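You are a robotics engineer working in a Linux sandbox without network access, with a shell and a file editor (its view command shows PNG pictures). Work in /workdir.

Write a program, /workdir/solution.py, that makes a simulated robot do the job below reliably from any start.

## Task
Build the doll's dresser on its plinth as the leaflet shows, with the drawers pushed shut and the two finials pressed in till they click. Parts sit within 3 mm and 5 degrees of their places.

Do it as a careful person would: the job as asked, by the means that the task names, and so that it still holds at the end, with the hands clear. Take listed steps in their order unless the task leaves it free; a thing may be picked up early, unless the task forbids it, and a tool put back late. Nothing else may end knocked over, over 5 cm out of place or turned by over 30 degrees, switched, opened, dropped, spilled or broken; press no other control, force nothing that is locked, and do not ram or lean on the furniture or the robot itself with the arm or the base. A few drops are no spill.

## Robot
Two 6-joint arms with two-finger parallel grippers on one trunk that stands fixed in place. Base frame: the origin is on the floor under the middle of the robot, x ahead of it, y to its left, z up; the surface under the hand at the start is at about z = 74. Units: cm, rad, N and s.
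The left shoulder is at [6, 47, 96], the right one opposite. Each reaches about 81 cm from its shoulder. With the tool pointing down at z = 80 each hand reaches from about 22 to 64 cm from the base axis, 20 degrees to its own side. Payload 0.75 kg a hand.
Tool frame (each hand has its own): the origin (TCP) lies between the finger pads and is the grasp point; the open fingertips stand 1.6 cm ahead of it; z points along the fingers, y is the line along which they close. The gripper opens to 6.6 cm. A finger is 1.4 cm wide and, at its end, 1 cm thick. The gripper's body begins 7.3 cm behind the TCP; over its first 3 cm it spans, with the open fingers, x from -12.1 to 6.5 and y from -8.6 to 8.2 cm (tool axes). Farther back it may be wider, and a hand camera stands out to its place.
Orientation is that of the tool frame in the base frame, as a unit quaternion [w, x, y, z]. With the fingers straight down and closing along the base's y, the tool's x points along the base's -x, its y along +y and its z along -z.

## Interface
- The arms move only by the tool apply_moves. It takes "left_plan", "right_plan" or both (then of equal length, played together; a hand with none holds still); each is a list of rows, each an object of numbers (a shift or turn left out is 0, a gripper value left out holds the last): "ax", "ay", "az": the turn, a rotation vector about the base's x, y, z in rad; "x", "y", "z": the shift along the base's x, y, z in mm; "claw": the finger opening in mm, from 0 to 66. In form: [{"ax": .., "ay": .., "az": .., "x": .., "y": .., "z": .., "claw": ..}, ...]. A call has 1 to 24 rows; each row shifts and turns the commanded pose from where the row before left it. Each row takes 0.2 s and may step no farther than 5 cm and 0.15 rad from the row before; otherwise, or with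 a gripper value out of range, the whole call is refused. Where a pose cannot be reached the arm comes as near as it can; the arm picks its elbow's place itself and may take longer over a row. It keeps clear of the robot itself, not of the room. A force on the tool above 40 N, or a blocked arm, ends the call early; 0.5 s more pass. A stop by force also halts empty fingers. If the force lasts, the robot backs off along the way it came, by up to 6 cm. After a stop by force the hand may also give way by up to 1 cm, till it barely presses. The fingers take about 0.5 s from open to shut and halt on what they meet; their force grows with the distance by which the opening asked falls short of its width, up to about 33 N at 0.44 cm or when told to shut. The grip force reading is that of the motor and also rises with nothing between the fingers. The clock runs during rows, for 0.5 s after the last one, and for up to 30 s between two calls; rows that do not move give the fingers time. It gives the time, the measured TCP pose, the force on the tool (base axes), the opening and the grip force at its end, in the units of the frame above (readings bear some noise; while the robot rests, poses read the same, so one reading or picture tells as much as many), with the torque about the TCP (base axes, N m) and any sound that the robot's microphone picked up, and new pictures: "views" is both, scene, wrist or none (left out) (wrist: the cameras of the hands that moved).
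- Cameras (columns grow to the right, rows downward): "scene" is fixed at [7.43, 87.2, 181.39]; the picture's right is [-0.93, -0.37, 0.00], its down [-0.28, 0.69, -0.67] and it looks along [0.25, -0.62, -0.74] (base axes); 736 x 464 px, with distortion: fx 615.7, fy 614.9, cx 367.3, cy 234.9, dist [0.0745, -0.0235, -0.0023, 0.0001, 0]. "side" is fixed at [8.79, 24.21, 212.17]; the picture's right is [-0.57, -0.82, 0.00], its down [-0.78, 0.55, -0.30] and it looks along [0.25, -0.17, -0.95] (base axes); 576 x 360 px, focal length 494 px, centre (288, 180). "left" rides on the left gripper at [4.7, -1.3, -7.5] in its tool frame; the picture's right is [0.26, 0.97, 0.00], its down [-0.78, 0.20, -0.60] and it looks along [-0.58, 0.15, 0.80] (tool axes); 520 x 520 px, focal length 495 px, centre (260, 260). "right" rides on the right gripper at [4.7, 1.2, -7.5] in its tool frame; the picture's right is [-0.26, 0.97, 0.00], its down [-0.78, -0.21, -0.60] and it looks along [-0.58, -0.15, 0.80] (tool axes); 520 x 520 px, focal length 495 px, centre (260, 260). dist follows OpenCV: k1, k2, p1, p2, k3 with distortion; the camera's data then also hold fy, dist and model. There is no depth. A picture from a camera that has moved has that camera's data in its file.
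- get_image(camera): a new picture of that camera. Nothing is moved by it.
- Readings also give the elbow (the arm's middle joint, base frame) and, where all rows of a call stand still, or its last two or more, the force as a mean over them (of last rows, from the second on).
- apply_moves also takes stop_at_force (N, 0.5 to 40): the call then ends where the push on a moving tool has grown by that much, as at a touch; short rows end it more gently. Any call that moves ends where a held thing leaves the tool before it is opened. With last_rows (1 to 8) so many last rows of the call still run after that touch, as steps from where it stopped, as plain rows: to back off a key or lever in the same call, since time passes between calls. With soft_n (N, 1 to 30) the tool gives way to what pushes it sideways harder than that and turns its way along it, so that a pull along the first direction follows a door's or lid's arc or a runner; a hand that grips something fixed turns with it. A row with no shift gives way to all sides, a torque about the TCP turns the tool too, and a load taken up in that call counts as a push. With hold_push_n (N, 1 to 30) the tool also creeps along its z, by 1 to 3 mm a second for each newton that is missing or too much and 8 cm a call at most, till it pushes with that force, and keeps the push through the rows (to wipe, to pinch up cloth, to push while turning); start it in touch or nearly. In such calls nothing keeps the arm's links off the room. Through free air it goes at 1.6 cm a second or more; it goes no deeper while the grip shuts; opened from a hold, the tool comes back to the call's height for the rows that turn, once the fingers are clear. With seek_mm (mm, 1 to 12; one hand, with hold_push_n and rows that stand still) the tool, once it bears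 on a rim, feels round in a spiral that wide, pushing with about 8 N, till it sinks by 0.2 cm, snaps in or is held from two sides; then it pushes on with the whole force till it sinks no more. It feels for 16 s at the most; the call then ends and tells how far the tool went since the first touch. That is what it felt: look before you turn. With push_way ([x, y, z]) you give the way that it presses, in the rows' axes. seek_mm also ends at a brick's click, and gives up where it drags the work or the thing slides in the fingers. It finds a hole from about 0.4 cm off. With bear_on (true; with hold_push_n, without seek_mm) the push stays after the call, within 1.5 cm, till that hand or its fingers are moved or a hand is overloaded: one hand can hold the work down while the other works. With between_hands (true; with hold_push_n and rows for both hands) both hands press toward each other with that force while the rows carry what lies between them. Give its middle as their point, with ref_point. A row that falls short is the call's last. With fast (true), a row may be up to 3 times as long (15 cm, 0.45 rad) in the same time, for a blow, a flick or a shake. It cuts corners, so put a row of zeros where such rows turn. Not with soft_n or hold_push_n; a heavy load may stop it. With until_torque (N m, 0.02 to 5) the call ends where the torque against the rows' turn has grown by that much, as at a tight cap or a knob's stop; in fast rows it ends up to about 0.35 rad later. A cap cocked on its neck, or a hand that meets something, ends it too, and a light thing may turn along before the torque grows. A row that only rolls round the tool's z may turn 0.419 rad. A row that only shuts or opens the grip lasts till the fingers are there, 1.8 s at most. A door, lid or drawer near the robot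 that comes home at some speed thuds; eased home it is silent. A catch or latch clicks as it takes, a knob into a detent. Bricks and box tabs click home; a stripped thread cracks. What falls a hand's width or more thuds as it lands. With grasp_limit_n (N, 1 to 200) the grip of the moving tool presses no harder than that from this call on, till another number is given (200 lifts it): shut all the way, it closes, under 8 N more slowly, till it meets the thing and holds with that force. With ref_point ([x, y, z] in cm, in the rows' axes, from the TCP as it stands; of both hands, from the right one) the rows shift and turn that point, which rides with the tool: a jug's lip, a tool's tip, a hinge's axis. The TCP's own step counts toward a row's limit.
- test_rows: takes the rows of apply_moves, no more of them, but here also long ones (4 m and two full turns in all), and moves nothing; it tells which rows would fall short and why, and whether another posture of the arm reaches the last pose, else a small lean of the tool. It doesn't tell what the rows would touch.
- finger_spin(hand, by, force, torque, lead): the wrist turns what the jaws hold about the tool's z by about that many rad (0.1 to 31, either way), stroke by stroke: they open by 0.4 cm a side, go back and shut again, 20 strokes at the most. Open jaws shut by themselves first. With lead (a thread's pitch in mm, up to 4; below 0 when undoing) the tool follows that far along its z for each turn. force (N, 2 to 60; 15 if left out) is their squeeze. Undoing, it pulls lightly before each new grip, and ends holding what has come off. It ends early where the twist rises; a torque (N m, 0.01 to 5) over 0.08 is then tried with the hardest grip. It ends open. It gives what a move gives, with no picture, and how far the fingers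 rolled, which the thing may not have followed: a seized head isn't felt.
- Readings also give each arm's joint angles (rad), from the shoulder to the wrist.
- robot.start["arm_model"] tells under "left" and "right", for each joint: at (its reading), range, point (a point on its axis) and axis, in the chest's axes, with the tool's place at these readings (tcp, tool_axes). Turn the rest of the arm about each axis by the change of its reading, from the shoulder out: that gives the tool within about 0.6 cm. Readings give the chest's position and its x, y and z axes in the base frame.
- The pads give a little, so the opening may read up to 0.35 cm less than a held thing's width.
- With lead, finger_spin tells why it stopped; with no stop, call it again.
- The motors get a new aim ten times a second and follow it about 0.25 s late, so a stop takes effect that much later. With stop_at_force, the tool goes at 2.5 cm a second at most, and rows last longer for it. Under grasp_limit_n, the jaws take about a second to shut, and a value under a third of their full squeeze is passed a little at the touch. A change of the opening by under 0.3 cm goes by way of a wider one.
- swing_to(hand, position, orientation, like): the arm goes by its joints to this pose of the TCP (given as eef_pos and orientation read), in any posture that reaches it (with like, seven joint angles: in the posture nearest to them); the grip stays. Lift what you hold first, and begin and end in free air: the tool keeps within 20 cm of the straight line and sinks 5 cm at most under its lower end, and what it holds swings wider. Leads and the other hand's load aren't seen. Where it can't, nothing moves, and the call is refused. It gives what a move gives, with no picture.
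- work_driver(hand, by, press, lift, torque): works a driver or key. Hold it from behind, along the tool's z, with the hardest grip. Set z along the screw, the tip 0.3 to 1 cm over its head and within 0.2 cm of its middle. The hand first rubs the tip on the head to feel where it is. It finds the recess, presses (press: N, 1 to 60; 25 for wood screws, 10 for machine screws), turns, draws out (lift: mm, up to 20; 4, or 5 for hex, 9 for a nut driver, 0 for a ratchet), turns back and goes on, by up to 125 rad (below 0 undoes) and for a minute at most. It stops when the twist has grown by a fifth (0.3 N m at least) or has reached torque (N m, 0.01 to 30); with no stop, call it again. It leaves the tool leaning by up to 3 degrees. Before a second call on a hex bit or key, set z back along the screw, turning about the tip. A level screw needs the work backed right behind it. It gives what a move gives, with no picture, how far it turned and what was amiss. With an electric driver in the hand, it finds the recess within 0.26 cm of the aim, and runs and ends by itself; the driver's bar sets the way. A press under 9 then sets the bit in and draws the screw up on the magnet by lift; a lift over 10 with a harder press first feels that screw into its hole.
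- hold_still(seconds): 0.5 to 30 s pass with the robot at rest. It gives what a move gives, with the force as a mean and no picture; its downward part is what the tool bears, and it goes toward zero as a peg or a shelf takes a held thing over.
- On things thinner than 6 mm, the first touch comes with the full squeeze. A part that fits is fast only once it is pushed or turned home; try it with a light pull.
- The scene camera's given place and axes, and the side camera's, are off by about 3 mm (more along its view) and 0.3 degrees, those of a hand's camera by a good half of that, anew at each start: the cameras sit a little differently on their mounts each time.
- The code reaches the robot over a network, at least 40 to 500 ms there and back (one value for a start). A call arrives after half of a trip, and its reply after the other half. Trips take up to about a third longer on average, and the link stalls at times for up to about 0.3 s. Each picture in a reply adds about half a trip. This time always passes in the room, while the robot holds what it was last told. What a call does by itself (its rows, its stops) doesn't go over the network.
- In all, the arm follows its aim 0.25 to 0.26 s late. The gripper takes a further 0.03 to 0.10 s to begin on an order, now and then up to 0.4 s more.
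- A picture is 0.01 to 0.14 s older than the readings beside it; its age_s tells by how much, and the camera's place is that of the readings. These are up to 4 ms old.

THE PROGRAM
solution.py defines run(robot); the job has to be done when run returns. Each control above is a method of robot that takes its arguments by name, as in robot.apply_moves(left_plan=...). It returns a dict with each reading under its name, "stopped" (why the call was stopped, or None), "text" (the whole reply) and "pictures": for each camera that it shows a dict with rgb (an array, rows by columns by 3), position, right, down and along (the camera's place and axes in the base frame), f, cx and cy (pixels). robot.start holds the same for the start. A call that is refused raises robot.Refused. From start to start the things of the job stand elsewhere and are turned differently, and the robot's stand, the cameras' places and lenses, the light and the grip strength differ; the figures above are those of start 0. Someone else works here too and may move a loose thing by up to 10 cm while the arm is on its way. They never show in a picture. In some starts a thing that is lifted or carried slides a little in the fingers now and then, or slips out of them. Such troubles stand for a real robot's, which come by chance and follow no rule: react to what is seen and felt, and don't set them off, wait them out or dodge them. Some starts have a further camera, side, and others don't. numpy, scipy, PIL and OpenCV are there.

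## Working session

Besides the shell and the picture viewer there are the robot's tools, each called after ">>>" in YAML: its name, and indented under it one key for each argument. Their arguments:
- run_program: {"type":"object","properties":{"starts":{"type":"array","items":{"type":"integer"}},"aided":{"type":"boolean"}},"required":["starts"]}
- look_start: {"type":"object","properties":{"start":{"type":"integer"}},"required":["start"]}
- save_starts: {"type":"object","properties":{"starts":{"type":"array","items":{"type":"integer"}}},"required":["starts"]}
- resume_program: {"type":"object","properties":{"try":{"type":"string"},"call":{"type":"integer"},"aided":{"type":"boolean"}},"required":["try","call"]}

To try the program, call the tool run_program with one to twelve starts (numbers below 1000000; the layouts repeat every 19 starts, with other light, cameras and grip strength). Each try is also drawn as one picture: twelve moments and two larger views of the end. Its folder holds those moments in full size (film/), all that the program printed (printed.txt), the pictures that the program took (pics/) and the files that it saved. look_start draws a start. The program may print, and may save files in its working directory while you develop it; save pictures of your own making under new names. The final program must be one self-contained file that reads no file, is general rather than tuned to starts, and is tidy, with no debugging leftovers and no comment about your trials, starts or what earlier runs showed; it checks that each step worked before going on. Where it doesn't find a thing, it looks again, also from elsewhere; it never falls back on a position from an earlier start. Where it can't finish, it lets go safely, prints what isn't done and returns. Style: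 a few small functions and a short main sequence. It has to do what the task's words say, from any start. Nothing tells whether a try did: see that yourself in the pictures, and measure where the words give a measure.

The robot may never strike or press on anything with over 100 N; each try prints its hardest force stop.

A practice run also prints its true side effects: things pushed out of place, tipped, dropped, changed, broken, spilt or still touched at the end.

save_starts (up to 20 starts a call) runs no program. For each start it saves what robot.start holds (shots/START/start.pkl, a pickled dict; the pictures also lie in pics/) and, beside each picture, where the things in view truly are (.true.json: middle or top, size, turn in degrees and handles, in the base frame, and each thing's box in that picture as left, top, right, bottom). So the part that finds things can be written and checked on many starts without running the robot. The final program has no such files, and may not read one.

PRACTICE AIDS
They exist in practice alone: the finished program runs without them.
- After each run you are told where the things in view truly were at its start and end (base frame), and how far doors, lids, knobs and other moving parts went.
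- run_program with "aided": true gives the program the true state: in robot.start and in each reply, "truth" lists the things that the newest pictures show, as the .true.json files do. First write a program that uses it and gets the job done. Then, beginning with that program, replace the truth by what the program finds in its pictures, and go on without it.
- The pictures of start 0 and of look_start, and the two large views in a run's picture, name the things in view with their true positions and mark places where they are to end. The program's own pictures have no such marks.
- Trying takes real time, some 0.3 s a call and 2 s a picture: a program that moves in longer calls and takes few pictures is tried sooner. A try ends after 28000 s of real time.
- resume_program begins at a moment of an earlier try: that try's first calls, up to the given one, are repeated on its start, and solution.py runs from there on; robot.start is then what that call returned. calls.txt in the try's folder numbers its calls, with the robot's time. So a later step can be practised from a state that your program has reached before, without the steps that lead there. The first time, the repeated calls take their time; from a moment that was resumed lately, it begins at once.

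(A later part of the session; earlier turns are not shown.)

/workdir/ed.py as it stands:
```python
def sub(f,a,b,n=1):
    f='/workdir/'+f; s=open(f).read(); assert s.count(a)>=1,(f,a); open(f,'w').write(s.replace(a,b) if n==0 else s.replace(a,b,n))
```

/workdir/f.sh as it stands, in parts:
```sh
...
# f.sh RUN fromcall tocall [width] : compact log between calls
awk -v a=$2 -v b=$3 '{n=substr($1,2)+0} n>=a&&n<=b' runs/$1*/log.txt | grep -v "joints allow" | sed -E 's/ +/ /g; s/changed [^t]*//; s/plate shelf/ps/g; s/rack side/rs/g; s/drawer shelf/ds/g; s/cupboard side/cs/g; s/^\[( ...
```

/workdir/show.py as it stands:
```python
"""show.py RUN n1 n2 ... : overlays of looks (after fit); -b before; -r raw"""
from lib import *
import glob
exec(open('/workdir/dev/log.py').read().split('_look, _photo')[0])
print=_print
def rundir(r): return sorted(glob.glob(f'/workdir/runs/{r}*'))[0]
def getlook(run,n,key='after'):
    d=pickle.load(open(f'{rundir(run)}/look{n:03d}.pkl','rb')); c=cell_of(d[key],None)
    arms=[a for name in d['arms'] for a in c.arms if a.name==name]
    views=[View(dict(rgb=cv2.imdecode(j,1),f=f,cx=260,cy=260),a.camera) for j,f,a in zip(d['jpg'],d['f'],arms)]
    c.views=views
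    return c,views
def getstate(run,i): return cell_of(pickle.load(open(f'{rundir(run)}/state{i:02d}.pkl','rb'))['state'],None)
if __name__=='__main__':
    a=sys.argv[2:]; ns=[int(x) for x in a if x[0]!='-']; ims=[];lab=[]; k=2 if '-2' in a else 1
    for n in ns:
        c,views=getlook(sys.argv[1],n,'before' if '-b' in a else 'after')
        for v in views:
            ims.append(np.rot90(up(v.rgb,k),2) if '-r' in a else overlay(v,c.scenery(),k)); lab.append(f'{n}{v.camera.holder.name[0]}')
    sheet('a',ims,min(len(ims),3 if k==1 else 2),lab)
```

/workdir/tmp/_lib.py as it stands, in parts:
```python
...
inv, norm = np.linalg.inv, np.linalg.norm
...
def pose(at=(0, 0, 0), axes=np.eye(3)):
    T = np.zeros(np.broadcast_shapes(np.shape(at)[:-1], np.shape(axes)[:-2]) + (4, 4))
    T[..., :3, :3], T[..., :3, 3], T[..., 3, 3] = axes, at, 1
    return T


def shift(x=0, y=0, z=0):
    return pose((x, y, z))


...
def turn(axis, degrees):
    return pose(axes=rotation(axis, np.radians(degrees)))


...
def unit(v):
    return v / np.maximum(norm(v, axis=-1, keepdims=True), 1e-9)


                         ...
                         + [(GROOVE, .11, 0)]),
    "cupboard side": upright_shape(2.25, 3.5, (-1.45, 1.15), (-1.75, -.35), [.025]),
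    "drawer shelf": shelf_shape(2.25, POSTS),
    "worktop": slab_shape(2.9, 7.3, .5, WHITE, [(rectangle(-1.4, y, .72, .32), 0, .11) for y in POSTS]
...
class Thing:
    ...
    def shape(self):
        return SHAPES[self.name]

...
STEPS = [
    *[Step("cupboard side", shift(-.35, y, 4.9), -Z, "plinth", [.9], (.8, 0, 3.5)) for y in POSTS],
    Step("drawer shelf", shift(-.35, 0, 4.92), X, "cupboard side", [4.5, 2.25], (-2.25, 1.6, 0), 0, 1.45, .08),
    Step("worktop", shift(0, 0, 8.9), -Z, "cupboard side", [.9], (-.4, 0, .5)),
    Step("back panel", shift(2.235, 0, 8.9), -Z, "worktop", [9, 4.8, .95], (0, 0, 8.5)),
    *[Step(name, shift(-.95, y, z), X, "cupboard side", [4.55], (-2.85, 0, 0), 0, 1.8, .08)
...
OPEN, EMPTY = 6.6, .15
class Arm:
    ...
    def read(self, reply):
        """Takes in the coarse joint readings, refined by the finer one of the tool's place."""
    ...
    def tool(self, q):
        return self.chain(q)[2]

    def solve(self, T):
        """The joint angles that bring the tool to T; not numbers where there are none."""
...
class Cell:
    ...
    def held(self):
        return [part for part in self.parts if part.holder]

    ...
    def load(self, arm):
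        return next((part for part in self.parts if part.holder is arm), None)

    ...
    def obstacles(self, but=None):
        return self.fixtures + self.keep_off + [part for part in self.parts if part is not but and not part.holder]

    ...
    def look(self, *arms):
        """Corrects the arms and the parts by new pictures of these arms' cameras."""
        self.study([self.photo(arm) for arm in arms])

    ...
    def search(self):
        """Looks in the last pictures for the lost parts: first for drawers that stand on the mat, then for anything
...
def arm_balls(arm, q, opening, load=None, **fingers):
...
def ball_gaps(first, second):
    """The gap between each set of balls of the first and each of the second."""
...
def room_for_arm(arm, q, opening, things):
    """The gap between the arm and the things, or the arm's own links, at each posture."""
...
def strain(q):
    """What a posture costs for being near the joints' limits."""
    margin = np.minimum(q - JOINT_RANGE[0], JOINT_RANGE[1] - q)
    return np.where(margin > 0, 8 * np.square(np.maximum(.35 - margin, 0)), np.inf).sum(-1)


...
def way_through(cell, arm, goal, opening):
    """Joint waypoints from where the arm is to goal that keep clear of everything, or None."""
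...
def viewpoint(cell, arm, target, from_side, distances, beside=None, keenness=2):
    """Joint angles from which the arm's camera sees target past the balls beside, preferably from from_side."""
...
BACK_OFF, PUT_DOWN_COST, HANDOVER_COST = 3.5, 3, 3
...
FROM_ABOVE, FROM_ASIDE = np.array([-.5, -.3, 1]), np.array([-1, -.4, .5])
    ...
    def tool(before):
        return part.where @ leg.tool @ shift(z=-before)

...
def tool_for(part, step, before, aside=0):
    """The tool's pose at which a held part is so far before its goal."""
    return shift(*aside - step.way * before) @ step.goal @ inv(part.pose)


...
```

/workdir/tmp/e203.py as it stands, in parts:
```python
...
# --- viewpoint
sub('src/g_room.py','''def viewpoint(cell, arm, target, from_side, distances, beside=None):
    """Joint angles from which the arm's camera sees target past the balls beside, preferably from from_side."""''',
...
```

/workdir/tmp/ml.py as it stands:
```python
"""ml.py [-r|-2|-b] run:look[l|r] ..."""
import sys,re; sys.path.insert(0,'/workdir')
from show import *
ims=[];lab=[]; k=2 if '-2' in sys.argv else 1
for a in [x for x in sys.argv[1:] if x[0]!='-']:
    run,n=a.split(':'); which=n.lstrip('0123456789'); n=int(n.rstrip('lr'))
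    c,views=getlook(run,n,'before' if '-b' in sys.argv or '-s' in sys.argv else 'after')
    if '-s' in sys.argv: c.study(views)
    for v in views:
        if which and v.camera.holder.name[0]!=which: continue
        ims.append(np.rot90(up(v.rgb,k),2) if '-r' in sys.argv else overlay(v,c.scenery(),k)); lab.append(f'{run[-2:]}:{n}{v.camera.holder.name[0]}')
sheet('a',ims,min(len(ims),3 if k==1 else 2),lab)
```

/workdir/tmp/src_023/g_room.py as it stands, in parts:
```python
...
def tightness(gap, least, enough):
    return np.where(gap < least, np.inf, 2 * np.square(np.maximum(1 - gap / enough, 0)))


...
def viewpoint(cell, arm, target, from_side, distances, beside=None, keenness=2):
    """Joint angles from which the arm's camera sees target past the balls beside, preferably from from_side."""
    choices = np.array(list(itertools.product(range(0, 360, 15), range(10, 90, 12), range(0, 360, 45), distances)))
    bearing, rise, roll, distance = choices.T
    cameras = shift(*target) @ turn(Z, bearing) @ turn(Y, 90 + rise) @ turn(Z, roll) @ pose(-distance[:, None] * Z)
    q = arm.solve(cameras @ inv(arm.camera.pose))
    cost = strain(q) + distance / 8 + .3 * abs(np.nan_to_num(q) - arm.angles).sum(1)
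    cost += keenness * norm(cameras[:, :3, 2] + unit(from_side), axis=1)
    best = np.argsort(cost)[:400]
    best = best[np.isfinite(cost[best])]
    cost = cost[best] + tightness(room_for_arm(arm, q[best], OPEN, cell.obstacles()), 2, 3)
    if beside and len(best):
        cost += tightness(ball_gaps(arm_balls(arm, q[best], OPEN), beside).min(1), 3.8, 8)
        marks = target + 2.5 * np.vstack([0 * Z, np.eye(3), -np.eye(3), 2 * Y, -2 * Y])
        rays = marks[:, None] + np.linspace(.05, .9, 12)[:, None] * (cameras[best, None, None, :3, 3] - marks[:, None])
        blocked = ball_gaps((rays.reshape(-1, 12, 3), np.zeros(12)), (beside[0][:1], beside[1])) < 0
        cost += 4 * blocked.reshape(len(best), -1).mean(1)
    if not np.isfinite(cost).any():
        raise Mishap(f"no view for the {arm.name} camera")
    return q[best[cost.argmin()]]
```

```bash
cd /workdir && python3 tmp/ml.py 023_start78:24 023_start78:25 023_start78:26; sed -n 205,226p runs/023_start80/log.txt | cut -c1-220
```

```text
[216 612s]        l move +0.1 -0.2 +23.0 miss +0.6 -0.2 +2.0|-0.1 -0.1 +0.0 F [-12.7, 6.9, -5.8] open 4.73/0.1 
[216 612s] seat 
[218 612s]  look40 l -0.2 +0.1 +0.0|+0.0 -0.0 +0.1 r +0.1 +0.2 +0.0|+0.0 -0.0 -0.0 all 952/1008
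[218 612s]      cornice 425/457 togo 0.09 off +0.4 -0.3 +0.8|+0.1 +0.0 +0.0 changed +0.1 +0.1 +0.4|-0.0 -0.0 +0.1 true-est +0.6 +1.3 -0.8 yaw 0 tilt 0
[218 612s] === STEP 6 finial
[218 612s] take finial at [  0.5  -30.8    1.84] left w1.4 at [0.  0.  0.3] z[ 0.37 -0.64 -0.67] cam[-0.3  0.6 -0.7]
[222 659s]  look41 l -0.2 -0.2 +0.6|+0.6 +0.2 -0.2 all 113/126
[222 659s]      finial 63/64 at [  0.56 -30.87   1.86] [ 0.1  0.  -0. ] changed +0.6 -0.7 +0.2|+0.1 +0.0 -0.0 true-est -0.6 +0.7 -0.6 yaw 0 tilt 0
[223 662s]        l move +8.2 -14.5 -12.3 miss +0.3 -0.2 +0.3|-0.0 +0.0 +0.1 F [-13.1, 17.2, 3.7] open 2.42/0.1 
[224 665s]        l move +5.3 -9.5 -10.4 miss -0.7 -0.5 -0.3|+0.1 +0.0 -0.0 F [-14.7, 17.9, 4.9] open 2.42/0.0 
[226 669s]    !! apply_moves stopped in row 7 (left hand): the force on the tool passed its limit at 40 N (the readings are from after the stop); the commanded pose is now the measured one ['stopped in row 7 (left hand):
[226 669s] PRINT Trying again: the left arm stopped: stopped in row 7 (left hand): the force on the tool passed its limit at 40 N (the readings are from after the stop); the commanded pose is now the measured one.
[226 669s] recover 
[226 669s] study_hold 
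[229 674s]  look42 l -1.0 +0.1 +0.4|+0.3 -0.0 -0.1 r -0.4 -0.7 -0.7|-0.2 -0.1 -0.1 all 215/242
[229 674s]      finial 28/37 at [  0.42 -30.69   2.17] [ 1.1  0.5 -0. ] changed -0.8 +0.1 -0.5|-0.0 +0.0 +0.0 true-est -0.2 -0.1 -0.7 yaw 1 tilt 2
[229 674s] fit_in finial to [ 0.8   4.   19.16]
[231 700s]    MISHAP in travel no free way for the left arm
[234 713s]    !! apply_moves stopped in row 4 (left hand): the force on the tool passed its limit at 40 N (the readings are from after the stop); the commanded pose is now the measured one ['stopped in row 4 (left hand):
[234 713s]    MISHAP in travel the left arm stopped: stopped in row 4 (left hand): the force on the tool passed its limit at 40 N (the readings are from after the stop); the commanded pose is now the measured one
[234 713s]    MISHAP in fit_in the left arm stopped: stopped in row 4 (left hand): the force on the tool passed its limit at 40 N (the readings are from after the stop); the commanded pose is now the measured one
[234 713s] PRINT Trying again: the left arm stopped: stopped in row 4 (left hand): the force on the tool passed its limit at 40 N (the readings are from after the stop); the commanded pose is now the measured one.
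```

View /workdir/tmp/a.png

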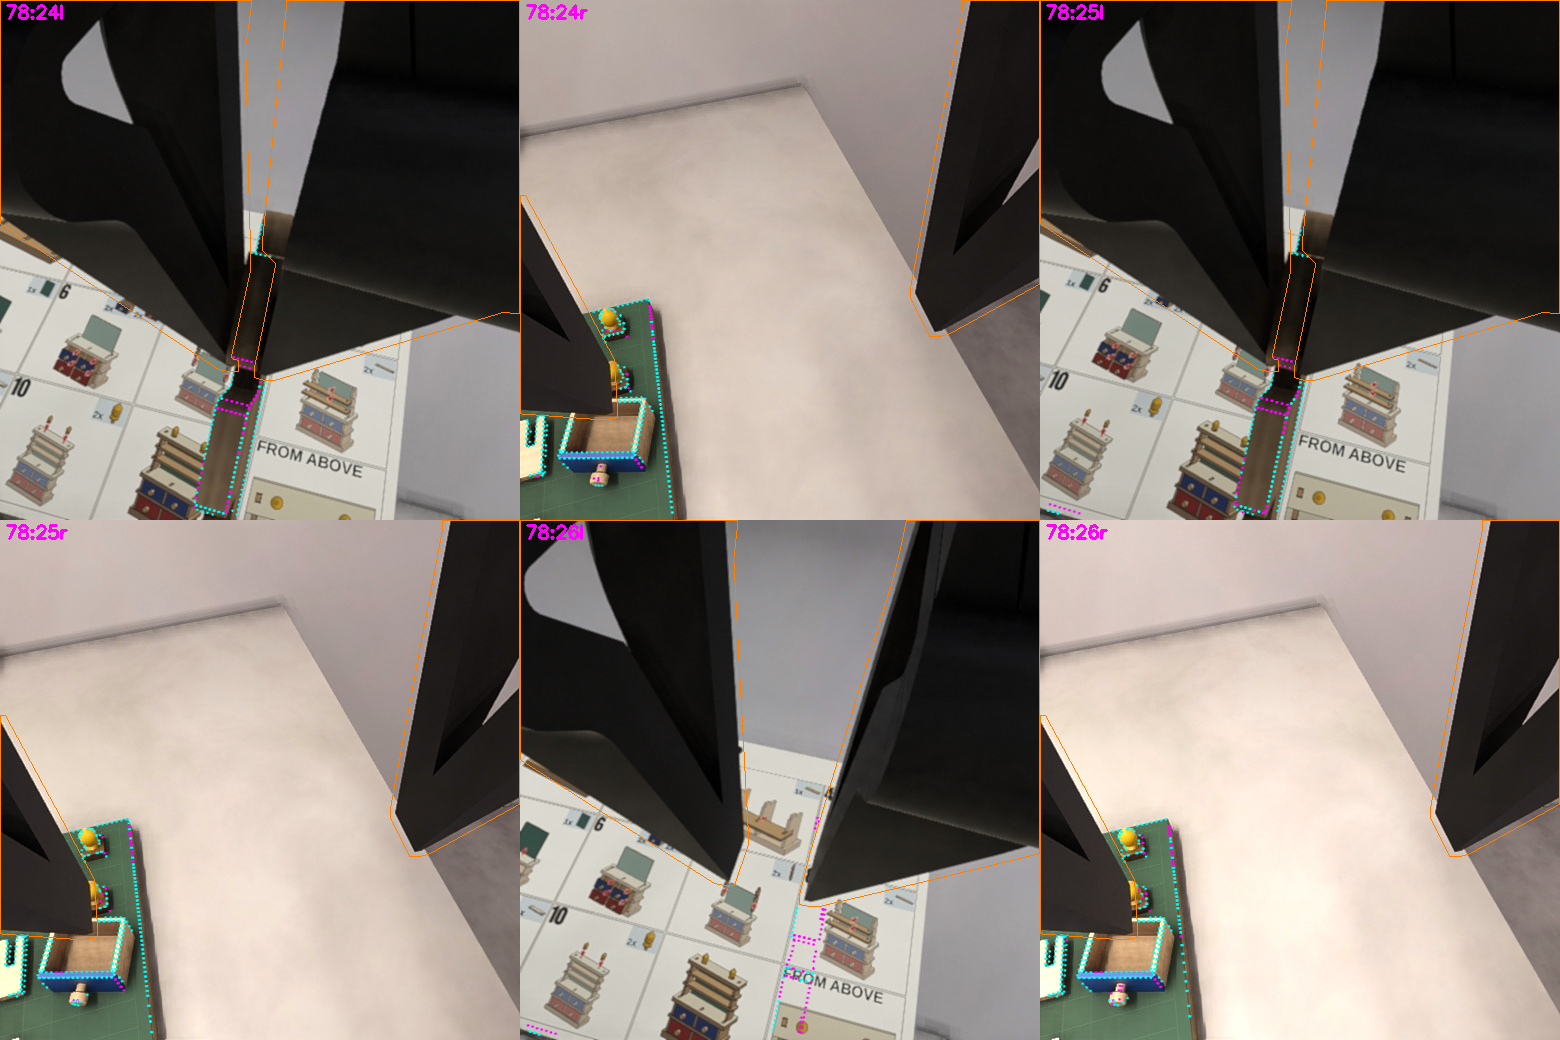

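```bash
cd /workdir && cat > tmp/t99.py <<'EOF'
import sys,time,os; sys.path.insert(0,'/workdir')
from show import *
c,views=getlook('023_start78',24); arm,watcher=c.arms; part=c.held[0]; step=STEPS[10]
last = tool_for(part, step, step.short)
mouth = step.goal[:3, 3] + step.way * ((part.shape.starts @ step.way).max() - step.gates[0])
poses=[tool_for(part,step,2.1), last @ shift(z=-BACK_OFF), last]; postures=arm.solve(np.array(poses))
print(postures, mouth, arm.base[:3,3], watcher.base[:3,3], watcher.angles)
beside=arm_balls(arm,[*postures[::-1], arm.angles],OPEN,part)
side=FROM_ASIDE*(1,watcher.sign,1)
target=mouth; distances=(20,24,29,35); cell=c; arm=watcher
choices = np.array(list(itertools.product(range(0, 360, 15), range(10, 90, 12), range(0, 360, 45), distances)))
bearing, rise, roll, distance = choices.T
cameras = shift(*target) @ turn(Z, bearing) @ turn(Y, 90 + rise) @ turn(Z, roll) @ pose(-distance[:, None] * Z)
q = arm.solve(cameras @ inv(arm.camera.pose))
cost = strain(q) + distance / 8 + .3 * abs(np.nan_to_num(q) - arm.angles).sum(1)+2 * norm(cameras[:, :3, 2] + unit(side), axis=1)
best=np.argsort(cost)[:np.isfinite(cost).sum()]; print(len(best))
r=room_for_arm(arm, q[best], OPEN, cell.obstacles()); g=ball_gaps(arm_balls(arm, q[best], OPEN), beside).min(1)
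ok=(r>2)&(g>3.8); print(np.flatnonzero(ok)[:20], ok.sum()); print(choices[best[ok]][:8], r[ok][:8], g[ok][:8])
try:
    goal=viewpoint(c,watcher,mouth,side,distances,beside); print(goal, way_through(c,watcher,goal,OPEN))
except Mishap as e: print(e)
EOF
python3 tmp/t99.py; grep -c "" runs/023_start78/log.txt; for r in runs/02[0-3]_*; do python3 - $r <<'EOF'
import sys,re
L=open(sys.argv[1]+'/log.txt').read()
n=len(re.findall('MISHAP in travel no free way',L))
if n: print(sys.argv[1][5:],n,end='; ')
EOF
done
```

```text
[[ 1.08  0.91  0.77 -0.94  1.1   1.36]
 [ 1.12  0.84  0.91 -0.98  1.1   1.46]
 [ 1.08  0.92  0.81 -0.96  1.07  1.42]] [ 0.8 -6.2  9.4] [-43.55  45.3   19.38] [-43.61 -48.7   19.38] [ 0.3  -0.35  1.89 -0.    1.51  0.3 ]
1631
[436 438 446 476 516 520 524 545 550 574 597 599 610 619 627 645 649 654 662 668] 237
[[ 30  22   0  35]
 [ 45  34  90  35]
 [ 60  10 135  24]
 [ 75  22 225  24]
 [ 45  34 135  35]
 [ 60  22 135  29]
 [ 45  22 225  29]
 [ 60  22 180  29]] [3.  3.  3.  2.3 3.  3.  3.  3. ] [4.32 4.84 4.86 4.54 5.03 5.41 3.87 4.45]
no view for the right camera
768
022_start58 1; 022_start61 1; 022_start62 1; 022_start64 1; 023_start79 2; 023_start80 2; 023_start94 1; 
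```

```bash
cd /workdir && cat > tmp/e212.py <<'EOF'
from ed import sub
sub('src/g_room.py','''    best = np.argsort(cost)[:400]
    best = best[np.isfinite(cost[best])]
    cost = cost[best] + tightness(room_for_arm(arm, q[best], OPEN, cell.obstacles()), 2, 3)
    if beside and len(best):
        cost += tightness(ball_gaps(arm_balls(arm, q[best], OPEN), beside).min(1), 3.8, 8)
''','''    reached = np.isfinite(cost)
    if beside and reached.any():
        cost[reached] += tightness(ball_gaps(arm_balls(arm, q[reached], OPEN), beside).min(1), 3.8, 8)
    best = np.argsort(cost)[:min(500, np.isfinite(cost).sum())]
    cost = cost[best] + tightness(room_for_arm(arm, q[best], OPEN, cell.obstacles()), 2, 3)
    if beside and len(best):
''')
EOF
PYTHONPATH=. python3 tmp/e212.py; python3 tmp/t99.py | tail -12 | head -3;  awk '/look25 /,/look38 /' runs/023_start83/log.txt | sed -E 's/ +/ /g; s/changed [^t]*//; s/drawer shelf/ds/g; s/cupboard side/cs/g; s/ F \[.*open/ o/' | cut -c1-170
```

```text
1631
[436 438 446 476 516 520 524 545 550 574 597 599 610 619 627 645 649 654 662 668] 237
[[ 30  22   0  35]
[148 379s] look25 l +0.5 +0.6 +0.8|+0.1 +0.0 +0.1 r +0.8 +0.8 -0.0|-0.1 +0.0 -0.2 all 1152/1234
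[148 379s] ds 302/308 at [-14.66 -1.87 0.32] [-0. -0.6 -2.5] true-est +0.6 -0.3 -0.2 yaw -2 tilt 0
[148 379s] take ds at [-14.66 -1.87 0.32] left w4.5 at [0. 3.1 0.5] z[ 0. -0.21 -0.98] cam[ 0. 1. -0.2]
[151 389s] look26 l -0.2 -0.4 -0.2|-0.0 +0.0 +0.0 all 501/511
[151 389s] ds 225/227 at [-14.71 -1.87 0.32] [-0.1 -0.4 -2.4] true-est +1.1 -0.3 -0.2 yaw -2 tilt 0
[152 392s] l move -1.8 -3.9 -20.7 miss +0.1 -0.3 +0.5|+0.1 +0.0 -0.1 o 5.48/0.0 
[153 395s] l move -0.1 -2.8 -15.1 miss -0.4 +0.1 +0.2|+0.1 +0.0 -0.1 o 5.48/0.1 
[155 400s] l move -0.0 +0.0 +34.9 miss +0.4 +0.3 +0.1|+0.0 -0.1 +0.0 o 4.38/33.2 
[155 400s] fit_in ds to [-0.35 0. 4.92]
[159 407s] look27 l +0.4 -0.0 +0.4|+0.1 -0.1 +0.0 r +0.2 -1.7 -1.7|-0.4 -0.1 -0.1 all 1079/1192
[159 407s] ds 362/392 togo 5.50 off -54.7 +1.1 +0.7|+0.0 +0.0 +0.1 true-est +0.2 -0.1 +0.1 yaw 0 tilt 0
[159 407s] pass_gate 4.5
[160 410s] l move +6.2 -1.1 +0.1 miss -0.0 +0.1 +0.9|+0.0 +0.0 +0.2 o 4.38/33.3 
[161 412s] l move +0.0 -0.1 -0.9 miss -0.0 -0.2 -0.6|-0.2 -0.2 -0.0 o 4.38/33.4 
[162 414s] l move +8.5 +0.2 +0.6 miss -0.3 -0.3 +0.9|-0.2 -0.1 +0.2 o 4.38/33.3 
[164 414s] look28 l +0.1 +0.2 +0.2|+0.0 -0.0 -0.1 r -0.0 -0.0 -0.0|+0.0 +0.0 -0.0 all 1007/1168
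[164 414s] ds 294/345 togo 4.07 off -40.1 -0.2 +1.9|-0.2 -0.1 +0.2 true-est +0.6 +0.2 -0.1 yaw 0 tilt 0
[164 414s] pass_gate 2.25
[165 419s] l move +14.3 +0.2 -1.0 miss +0.6 +0.1 +1.2|+0.2 +0.0 +0.2 o 4.38/32.8 
[166 421s] l move -0.6 -0.1 -1.2 miss -4.5 -3.8 +2.2|-0.1 +0.3 -0.6 o 4.38/33.2 
[167 423s] l move +4.5 +3.8 -2.2 miss +1.8 +2.5 -0.1|+0.2 -0.1 +0.1 o 4.38/33.1 
[168 425s] l move -1.8 -2.5 +0.1 miss +1.6 +1.5 -0.3|-0.0 -0.1 +0.2 o 4.38/33.5 
[169 427s] l move -1.6 -1.5 +0.3 miss +0.7 -0.6 -0.8|-0.2 -0.1 +0.0 o 4.38/33.3 
[171 438s] l move +7.8 +0.6 +0.8 miss +1.8 -3.1 +7.7|-0.6 -0.5 -0.1 o 4.38/33.3 
[173 438s] look29 l -0.3 +0.2 -0.3|-0.0 +0.1 -0.0 r -0.1 +0.1 +0.0|+0.0 +0.0 -0.1 all 711/1175 MISSED cs 19/123 MISSED cs 10/118 MISSED cs 14/141
[173 438s] ds 168/200 togo 1.61 off -15.8 -3.0 +8.9|-0.7 -0.3 -0.1 true-est +0.3 -0.0 -0.1 yaw 0 tilt 1
[173 438s] mate cs [-0.35 0. 4.9 ] 10/118 off -0.2 -2.4 +0.3|+1.7 +0.2 +0.1 true-est +6.7 +0.4 +7.7 yaw 0 tilt 13
[173 438s] MISHAP in pass_gate the cs is not in its place
[173 438s] MISHAP in fit_in the cs is not in its place
[173 438s] PRINT Trying again: the cs is not in its place.
[173 438s] recover 
[175 454s] l move -41.1 -0.0 +0.0 miss -0.2 -0.3 -0.4|+0.3 -0.2 -0.3 o 4.38/32.8 
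[176 455s] l move -0.0 +0.0 -0.0 miss +0.2 -0.1 -0.9|-0.2 -0.1 +0.1 o 4.38/32.7 
[176 455s] study_hold 
[179 460s] look30 l -0.2 -0.2 -0.1|+0.0 -0.0 -0.0 r +0.6 -0.8 -0.3|-0.3 +0.1 -0.2 all 767/1092 MISSED cs 15/129 MISSED cs 10/62 MISSED finial 6/30
[179 460s] ds 340/399 togo 5.78 off -57.4 -2.2 +7.8|-0.4 -0.7 -0.3 true-est +0.9 +0.2 -0.0 yaw 0 tilt 1
[179 460s] inspect 
[179 460s] view_closely 
[181 482s] look31 r -0.6 +0.5 +1.1|+0.3 -0.2 +0.1 all 530/690 MISSED cs 8/74 MISSED cs 3/55
[181 482s] ds 107/124 togo 5.78 off -57.4 -2.4 +9.9|-0.5 -0.5 -0.4 true-est +0.9 +0.4 -1.1 yaw 0 tilt 1
[181 482s] search ['cs'] -> []
[181 482s] lay_down [-4. 23. 2.34] [[1.0, -0.0, 0.0], [0.0, 1.0, -0.2], [-0.0, 0.2, 1.0]]
[184 496s] look32 l -0.1 +0.1 -0.1|-0.0 +0.1 +0.2 all 452/511
[184 496s] ds 221/266 at [-3.91 23.07 5.84] [11.8 0.5 0.7] true-est +0.1 +0.3 -0.4 yaw 1 tilt 12
[185 498s] l move -0.7 -0.8 -29.9 miss +0.9 -0.0 +2.8|+0.0 -0.1 +0.1 o 4.38/32.7 
[186 500s] l move -0.9 +0.0 -9.3 miss +1.5 -0.4 +5.1|-0.2 -0.5 -0.2 o 4.38/33.0 
[186 500s] let_go 
[188 503s] l move -0.1 +0.0 +12.0 miss -0.7 +0.6 -1.1|+0.1 +0.2 +0.0 o 5.48/0.1 
[189 505s] l move -0.2 -0.0 +23.0 miss -0.7 +0.5 -0.5|-0.0 -0.1 +0.0 o 5.48/0.1 
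[189 505s] look_down_on -7 22
[191 509s] look33 l +0.0 -0.0 -0.2|+0.1 -0.1 +0.0 all 598/761
[191 509s] ds 77/129 at [-3.15 22.96 2.35] [11.7 1. 7.6] true-est -6.5 -0.6 +10.5 yaw 0 tilt 0
[191 509s] search ['cs'] -> []
[191 509s] look_down_on -7 -24
[193 519s] look34 r -0.1 +0.7 -0.5|+0.1 +0.0 +0.2 all 721/751
[193 519s] ds 0/0 at [-3.84 22.96 2.34] [11.9 0.2 0.2] true-est +0.4 -0.6 +10.6 yaw 0 tilt 0
[193 519s] search ['cs'] -> []
[193 519s] look_down_on -9 3
[195 523s] look35 l +0.4 +0.6 +0.2|+0.0 -0.0 -0.1 all 445/525
[195 523s] ds 0/7 at [-3.84 22.96 2.34] [11.9 0.2 0.2] true-est +0.4 -0.6 +10.6 yaw 0 tilt 0
[195 523s] search ['cs'] -> []
[195 523s] look_down_on -7 -8
[197 534s] look36 r +0.0 -0.4 -1.1|+0.0 -0.0 -0.0 all 655/714
[197 534s] ds 0/2 at [-3.84 22.96 2.34] [11.9 0.2 0.2] true-est +0.4 -0.6 +10.6 yaw 0 tilt 0
[197 534s] search ['cs'] -> []
[197 534s] look_down_on 4 20
[199 538s] look37 l +0.0 -0.5 +0.2|-0.1 -0.1 +0.1 all 563/758
[199 538s] ds 75/162 at [-3.59 22.61 2.35] [12. 0.4 2.4] true-est -2.1 +2.9 +10.5 yaw 0 tilt 0
[199 538s] search ['cs'] -> ['cs [2.85 2. 2.08] [72. 87. 72.] true-est +4.5 -4.0 -2.8 yaw -74 tilt 111']
[199 538s] examine cs [2.85 2. 2.08]
[199 538s] view_closely 
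[203 552s] look38 l -0.4 +0.1 -0.7|+0.1 -0.0 -0.1 r +1.5 -0.6 +1.6|+0.0 -0.5 -0.3 all 935/1128
```

```bash
cd /workdir && cat > tmp/t100.py <<'EOF'
import sys,time,os; sys.path.insert(0,'/workdir')
from show import *
c,views=getlook('023_start83',27); arm=c.arms[0]; part=c.held[0]; step=STEPS[3]
for b in (5.7,4.5,3.5,3.2,2.9,2.6,2.2,1.8,1.45):
    q=arm.solve(tool_for(part,step,b)[None]); print(b,room_for_arm(arm,q,4.4,c.obstacles()),room_for_arm(arm,q,5.5,c.obstacles()))
EOF
python3 tmp/t100.py; python3 tmp/ml.py -2 023_start83:28r 023_start83:29r
```

```text
5.7 [0.29] [0.29]
4.5 [0.29] [0.3]
3.5 [0.35] [0.37]
3.2 [0.37] [0.39]
2.9 [0.37] [0.57]
2.6 [0.41] [0.82]
2.2 [0.69] [0.83]
1.8 [0.83] [0.83]
1.45 [0.83] [0.83]
```

View /workdir/tmp/a.png

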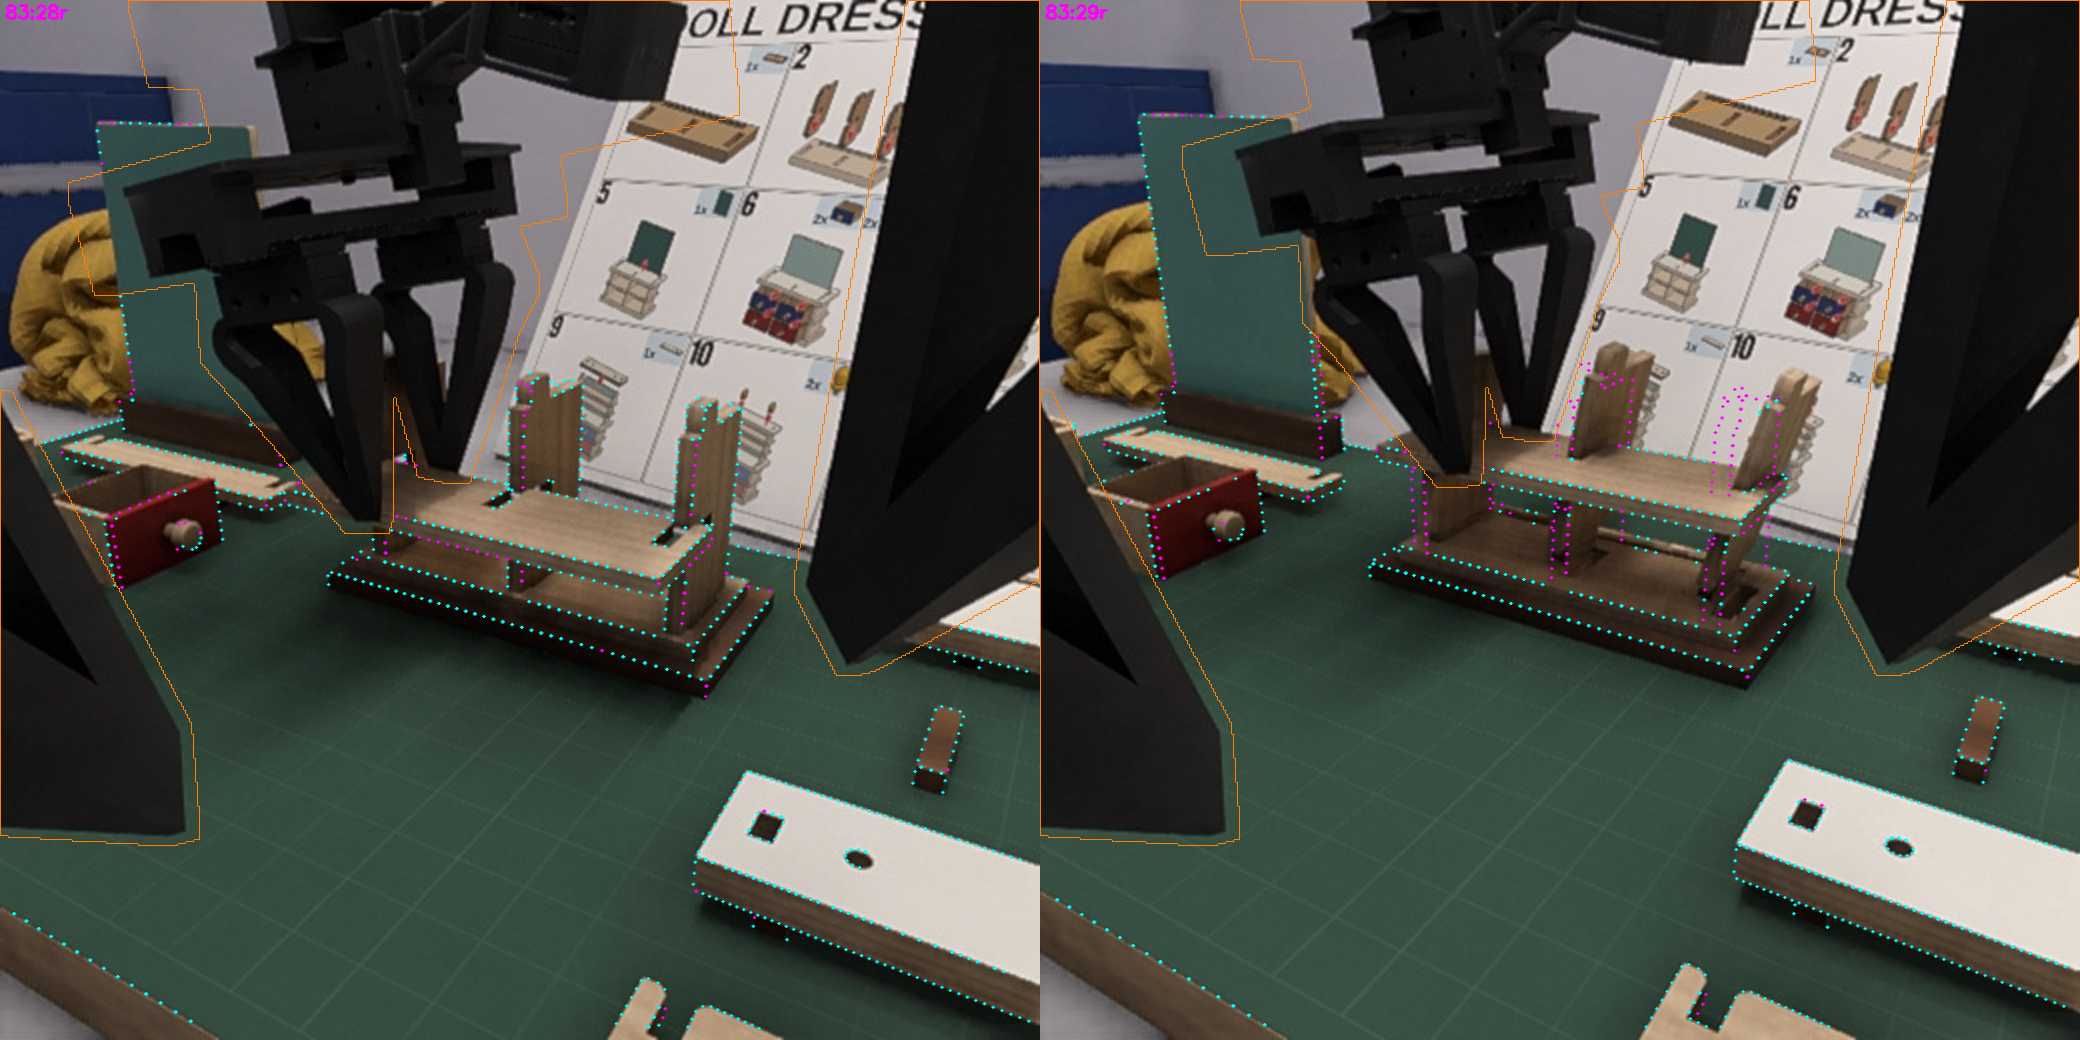

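```bash
cd /workdir && awk '/look27 /,/look29 /' runs/023_start83/log.txt | grep "l move" | cut -c1-150; cat > tmp/t101.py <<'EOF'
import sys,time,os,re; sys.path.insert(0,'/workdir')
from show import *
M=[m for m in pickle.load(open('runs/023_start83/moves.pkl','rb')) if m[0]=='move' and m[9]=='pass_gate']
c,views=getlook('023_start83',28); arm=c.arms[0]
for m in M:
    T=arm.tool(m[3][-1])
    if abs(T[2,3]-6.3)<1 and abs(T[1,3]-3.3)<1: print(T[:3,3],'q',m[3][-1],'miss mrad',(1000*(m[5]+m[6][:6]-m[3][-1])).round(1),'trim',(1000*m[8].sum(0)).round(1))
EOF
python3 tmp/t101.py
cat > tmp/t102.py <<'EOF'
import re,glob
for r in sorted(glob.glob('runs/02[0-3]_*')):
    L=open(r+'/log.txt').read().split('\n'); on=False; out=[]; grip=''
    for l in L:
        if 'take drawer shelf' in l: grip=l.split('] ',2)[2][:52]
        if 'pass_gate 2.25' in l: on=True; out.append('|'); continue
        if on and ' move ' in l:
            m=re.search(r'miss (\S+) (\S+) (\S+)\|',l); out.append(f'{max(abs(float(x)) for x in m.groups()):.1f}')
        if on and 'togo' in l: out.append('T'+re.search(r'togo (\S+)',l).group(1))
        if on and 'MISSED cup' in l: out.append('MISSED')
        if on and ('let_go' in l or 'PRINT' in l): on=False
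    if out: print(r[5:],grip,' '.join(out))
EOF
python3 tmp/t102.py
```

```text
[160 410s]        l move +6.2 -1.1 +0.1 miss -0.0 +0.1 +0.9|+0.0 +0.0 +0.2 F [-9.5, 8.0, 1.9] open 4.38/33.3 
[161 412s]        l move +0.0 -0.1 -0.9 miss -0.0 -0.2 -0.6|-0.2 -0.2 -0.0 F [-13.3, 10.2, 1.6] open 4.38/33.4 
[162 414s]        l move +8.5 +0.2 +0.6 miss -0.3 -0.3 +0.9|-0.2 -0.1 +0.2 F [-13.6, 10.4, 0.5] open 4.38/33.3 
[165 419s]        l move +14.3 +0.2 -1.0 miss +0.6 +0.1 +1.2|+0.2 +0.0 +0.2 F [-15.0, 12.4, 1.3] open 4.38/32.8 
[166 421s]        l move -0.6 -0.1 -1.2 miss -4.5 -3.8 +2.2|-0.1 +0.3 -0.6 F [-16.7, 12.3, 1.2] open 4.38/33.2 
[167 423s]        l move +4.5 +3.8 -2.2 miss +1.8 +2.5 -0.1|+0.2 -0.1 +0.1 F [-15.7, 12.0, -0.7] open 4.38/33.1 
[168 425s]        l move -1.8 -2.5 +0.1 miss +1.6 +1.5 -0.3|-0.0 -0.1 +0.2 F [-14.0, 10.1, 1.1] open 4.38/33.5 
[169 427s]        l move -1.6 -1.5 +0.3 miss +0.7 -0.6 -0.8|-0.2 -0.1 +0.0 F [-14.0, 11.6, 2.1] open 4.38/33.3 
[171 438s]        l move +7.8 +0.6 +0.8 miss +1.8 -3.1 +7.7|-0.6 -0.5 -0.1 F [16.7, -13.7, 0.2] open 4.38/33.3 
[-5.2   3.36  6.52] q [ 0.72  0.9   0.92  0.17  1.19 -0.91] miss mrad [ 0.1 -1.8  0.3 -0.6  1.1  3.2] trim [-2.6  2.  -7.6 -0.9  6.2 -4.1]
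[-5.2   3.36  6.52] q [ 0.72  0.9   0.92  0.17  1.19 -0.91] miss mrad [ 0.4 -2.4  7.1  0.6 -8.8 -1.8] trim [-2.5  1.1 -7.5 -1.1  6.7 -2.5]
[-4.35  3.36  6.52] q [ 0.71  0.93  0.86  0.17  1.22 -0.91] miss mrad [ 0.5 -5.2  7.6  1.3 -6.5  2.9] trim [-1.8  0.5 -3.9 -0.6  2.3 -3.1]
[-2.94  3.35  6.53] q [ 0.69  1.    0.74  0.16  1.28 -0.92] miss mrad [  0.1   2.9 -10.   -3.1   8.1   5.8] trim [-1.8  0.5 -3.9 -0.6  2.3 -3.1]
[-2.94  3.35  6.53] q [ 0.69  1.    0.74  0.16  1.28 -0.92] miss mrad [ 8.1 -3.2 -0.8  4.5  6.9 -1.2] trim [-1.7  1.9 -8.8 -1.7  6.2 -0.2]
[-2.94  3.35  6.53] q [ 0.69  1.    0.74  0.16  1.28 -0.92] miss mrad [-4.  -2.2  4.3 -3.5 -2.1 -1.2] trim [ 2.3  0.3 -9.   0.1  9.5 -0.9]
[-2.94  3.35  6.53] q [ 0.69  1.    0.74  0.16  1.28 -0.92] miss mrad [-3.4 -0.7  2.6 -0.3 -3.5 -1.2] trim [ 0.3 -0.7 -6.9 -1.6  8.4 -1.4]
[-2.94  3.35  6.53] q [ 0.69  1.    0.74  0.16  1.28 -0.92] miss mrad [-0.5  3.3 -3.3  1.7 -2.5 -1.2] trim [-1.5 -1.1 -5.5 -1.7  6.6 -1.9]
[-2.09  3.35  6.53] q [ 0.68  1.04  0.65  0.16  1.32 -0.92] miss mrad [  1.2  -0.1 -24.    2.2  10.6   0.9] trim [-1.1  1.1 -4.7 -0.5  3.1 -2.2]
022_start57 left w4.5 at [0.  3.1 0.5] z[ 0.   -0.1  -0.99] cam[ | 0.6 0.5 3.2 MISSED T2.14 1.4 MISSED T2.83 2.5 1.9 1.0 T1.75 0.4
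022_start58 left w4.5 at [0.  1.5 0. ] z[ 0.   -0.21 -0.98] cam[ | 0.5 0.7 T1.80 1.2
022_start59 right w4.5 at [ 0.  -1.5  0. ] z[ 0.    0.31 -0.95]  | 0.7 0.7 T1.83 0.6
022_start60 left w4.5 at [0.  1.5 0. ] z[ 0.   -0.41 -0.91] cam[ | 0.9 0.8 0.9 0.1 MISSED T1.74 0.8 MISSED T2.87 0.4 0.9 MISSED T1.87 1.0 MISSED T2.98 0.5 1.0 MISSED T1.90 1.0 MISSED T3.01 0.6 0.1 0.7 MISSED T1.83 1.2
022_start61 left w4.5 at [0.  1.5 0. ] z[ 0.   -0.31 -0.95] cam[ | 1.7 0.7 T1.78 1.7
022_start62 right w4.5 at [ 0.  -1.5  0. ] z[ 0.    0.31 -0.95]  | 0.5 2.7 1.3 1.3 T1.75 1.8
022_start63 left w4.5 at [0.  2.1 0. ] z[ 0.   -0.1  -0.99] cam[ | 1.5 0.4 0.7 T1.88 0.7
022_start64 left w4.5 at [0.  3.1 0.5] z[ 0.   -0.21 -0.98] cam[ | 0.4 1.0 T1.84 0.7
022_start66 right w4.5 at [ 0.  -1.5  0. ] z[ 0.    0.31 -0.95]  | 0.8 0.4 MISSED T1.81 0.6 T2.89 0.9 0.5 1.6 T1.85 0.8
022_start72 left w4.5 at [0.  1.5 0. ] z[ 0.   -0.31 -0.95] cam[ | 0.4 0.6 MISSED T1.91 1.2 T2.84 0.6 0.9 MISSED T1.77 0.8 T2.97 0.5 0.6 T1.92 0.1
022_start75 left w4.5 at [0.  1.8 0. ] z[ 0.   -0.31 -0.95] cam[ | 1.0 0.3 6.2 MISSED T1.93 1.8 MISSED T2.91 0.9 3.2 1.5 3.6 4.0 1.2 T1.65 1.3
023_start83 left w4.5 at [ 0.  -1.5  0. ] z[ 0.   -0.5  -0.87] c | 1.2 4.5 2.5 1.6 0.8 7.7 MISSED T1.61 | 0.9 0.8 0.7 1.2 MISSED T1.84 1.3
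023_start84 left w4.5 at [0.  1.5 0. ] z[ 0.   -0.41 -0.91] cam[ | 0.9 0.9 T1.86 0.3
```

```bash
cd /workdir && cat > tmp/t103.py <<'EOF'
import sys,time,os,re; sys.path.insert(0,'/workdir')
from show import *
for r in sorted(glob.glob('runs/02[0-3]_*')):
    if not os.path.exists(r+'/log.txt'): continue
    L=open(r+'/log.txt').read().split('\n'); on=None
    for l in L:
        if 'pass_gate' in l and 'MISHAP' not in l: on=l.split()[-1]
        if 'let_go' in l or 'PRINT' in l: on=None
        m=re.search(r'look(\d+) ',l)
        if on in ('2.25','4.5','1.2','2.4') and m and re.search('MISSED (cupboard|rack)',l):
            n=int(m.group(1)); d=pickle.load(open(f'{r}/look{n:03d}.pkl','rb')); name='cupboard side' if on in('2.25','4.5') else 'rack side'
            print(r[5:],n,on,re.findall(r'MISSED (?:cupboard|rack) side (\S+)',l),[(round(t['centre'][0],1),round(t['centre'][1],1),t['tilt']) for t in d['truth'] if t['name']==name and t['centre'][0]>45])
EOF
python3 tmp/t103.py
```

```text
020_start38 6 2.4 ['12/68'] [(55.3, 1.0, 7), (55.1, 13.5, 4)]
020_start38 7 2.4 ['12/58'] [(54.8, 1.3, 0), (54.2, 13.7, 7)]
020_start38 9 2.4 ['4/37'] [(53.8, 1.5, 8), (53.6, 13.9, 10)]
020_start38 14 2.4 ['14/43'] [(55.1, 1.3, 5), (55.1, 13.7, 5)]
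020_start38 15 2.4 ['8/59'] [(54.8, 1.4, 1), (54.1, 13.8, 8)]
020_start38 23 2.4 ['12/56'] [(54.8, 1.2, 0), (54.2, 13.6, 7)]
020_start38 26 2.4 ['14/45'] [(54.8, 1.2, 1), (55.6, 13.6, 9)]
020_start38 31 2.4 ['10/58'] [(54.8, 1.5, 3), (54.2, 13.9, 8)]
022_start57 23 2.25 ['29/119'] [(53.7, 1.0, 3), (53.8, 7.2, 3), (53.8, 13.3, 5)]
022_start57 24 2.25 ['14/104'] [(53.7, 1.0, 3), (53.7, 7.5, 0), (53.7, 13.5, 3)]
022_start60 21 2.25 ['35/114'] [(53.7, 6.3, 1), (53.7, 12.5, 1), (53.7, 18.7, 0)]
022_start60 22 2.25 ['16/76'] [(53.7, 6.3, 0), (53.7, 12.5, 0), (53.6, 18.7, 1)]
022_start60 23 2.25 ['35/108'] [(53.7, 6.3, 0), (53.7, 12.5, 1), (53.7, 18.7, 1)]
022_start60 24 2.25 ['3/69'] [(53.7, 6.2, 2), (53.6, 12.5, 0), (53.5, 18.7, 1)]
022_start60 25 2.25 ['35/111'] [(53.7, 6.1, 2), (53.7, 12.3, 2), (53.7, 18.5, 2)]
022_start60 26 2.25 ['24/72'] [(53.7, 6.3, 0), (53.7, 12.4, 0), (53.7, 18.7, 0)]
022_start60 27 2.25 ['36/106'] [(53.7, 6.3, 0), (53.7, 12.5, 0), (53.7, 18.7, 0)]
022_start66 19 2.25 ['27/86'] [(48.7, -3.6, 1), (48.7, 2.6, 0), (48.7, 8.7, 0)]
022_start72 23 2.25 ['14/91'] [(53.7, 6.3, 1), (53.8, 12.5, 2), (53.8, 18.7, 2)]
022_start72 25 2.25 ['27/82'] [(53.7, 6.4, 2), (53.7, 12.6, 2), (53.7, 18.8, 2)]
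022_start75 22 2.25 ['30/130', '4/128'] [(59.1, 1.4, 5), (59.1, 7.5, 6), (59.1, 13.7, 6)]
022_start75 23 2.25 ['13/92'] [(58.7, 1.5, 3), (58.7, 7.7, 3), (58.7, 13.9, 3)]
023_start83 29 2.25 ['19/123', '10/118', '14/141'] [(54.3, -3.9, 15), (54.3, 2.3, 13), (54.2, 8.5, 8)]
023_start83 84 2.25 ['5/30'] [(57.3, 3.9, 107), (53.7, -3.7, 0), (53.7, 8.7, 0)]
023_start84 67 4.5 ['15/42'] [(53.6, 1.3, 0), (53.6, 13.8, 2), (53.6, 7.5, 0)]
023_start85 180 1.2 ['14/56'] [(50.3, -3.7, 7)]
023_start85 182 1.2 ['14/59'] [(50.4, -3.9, 8)]
```

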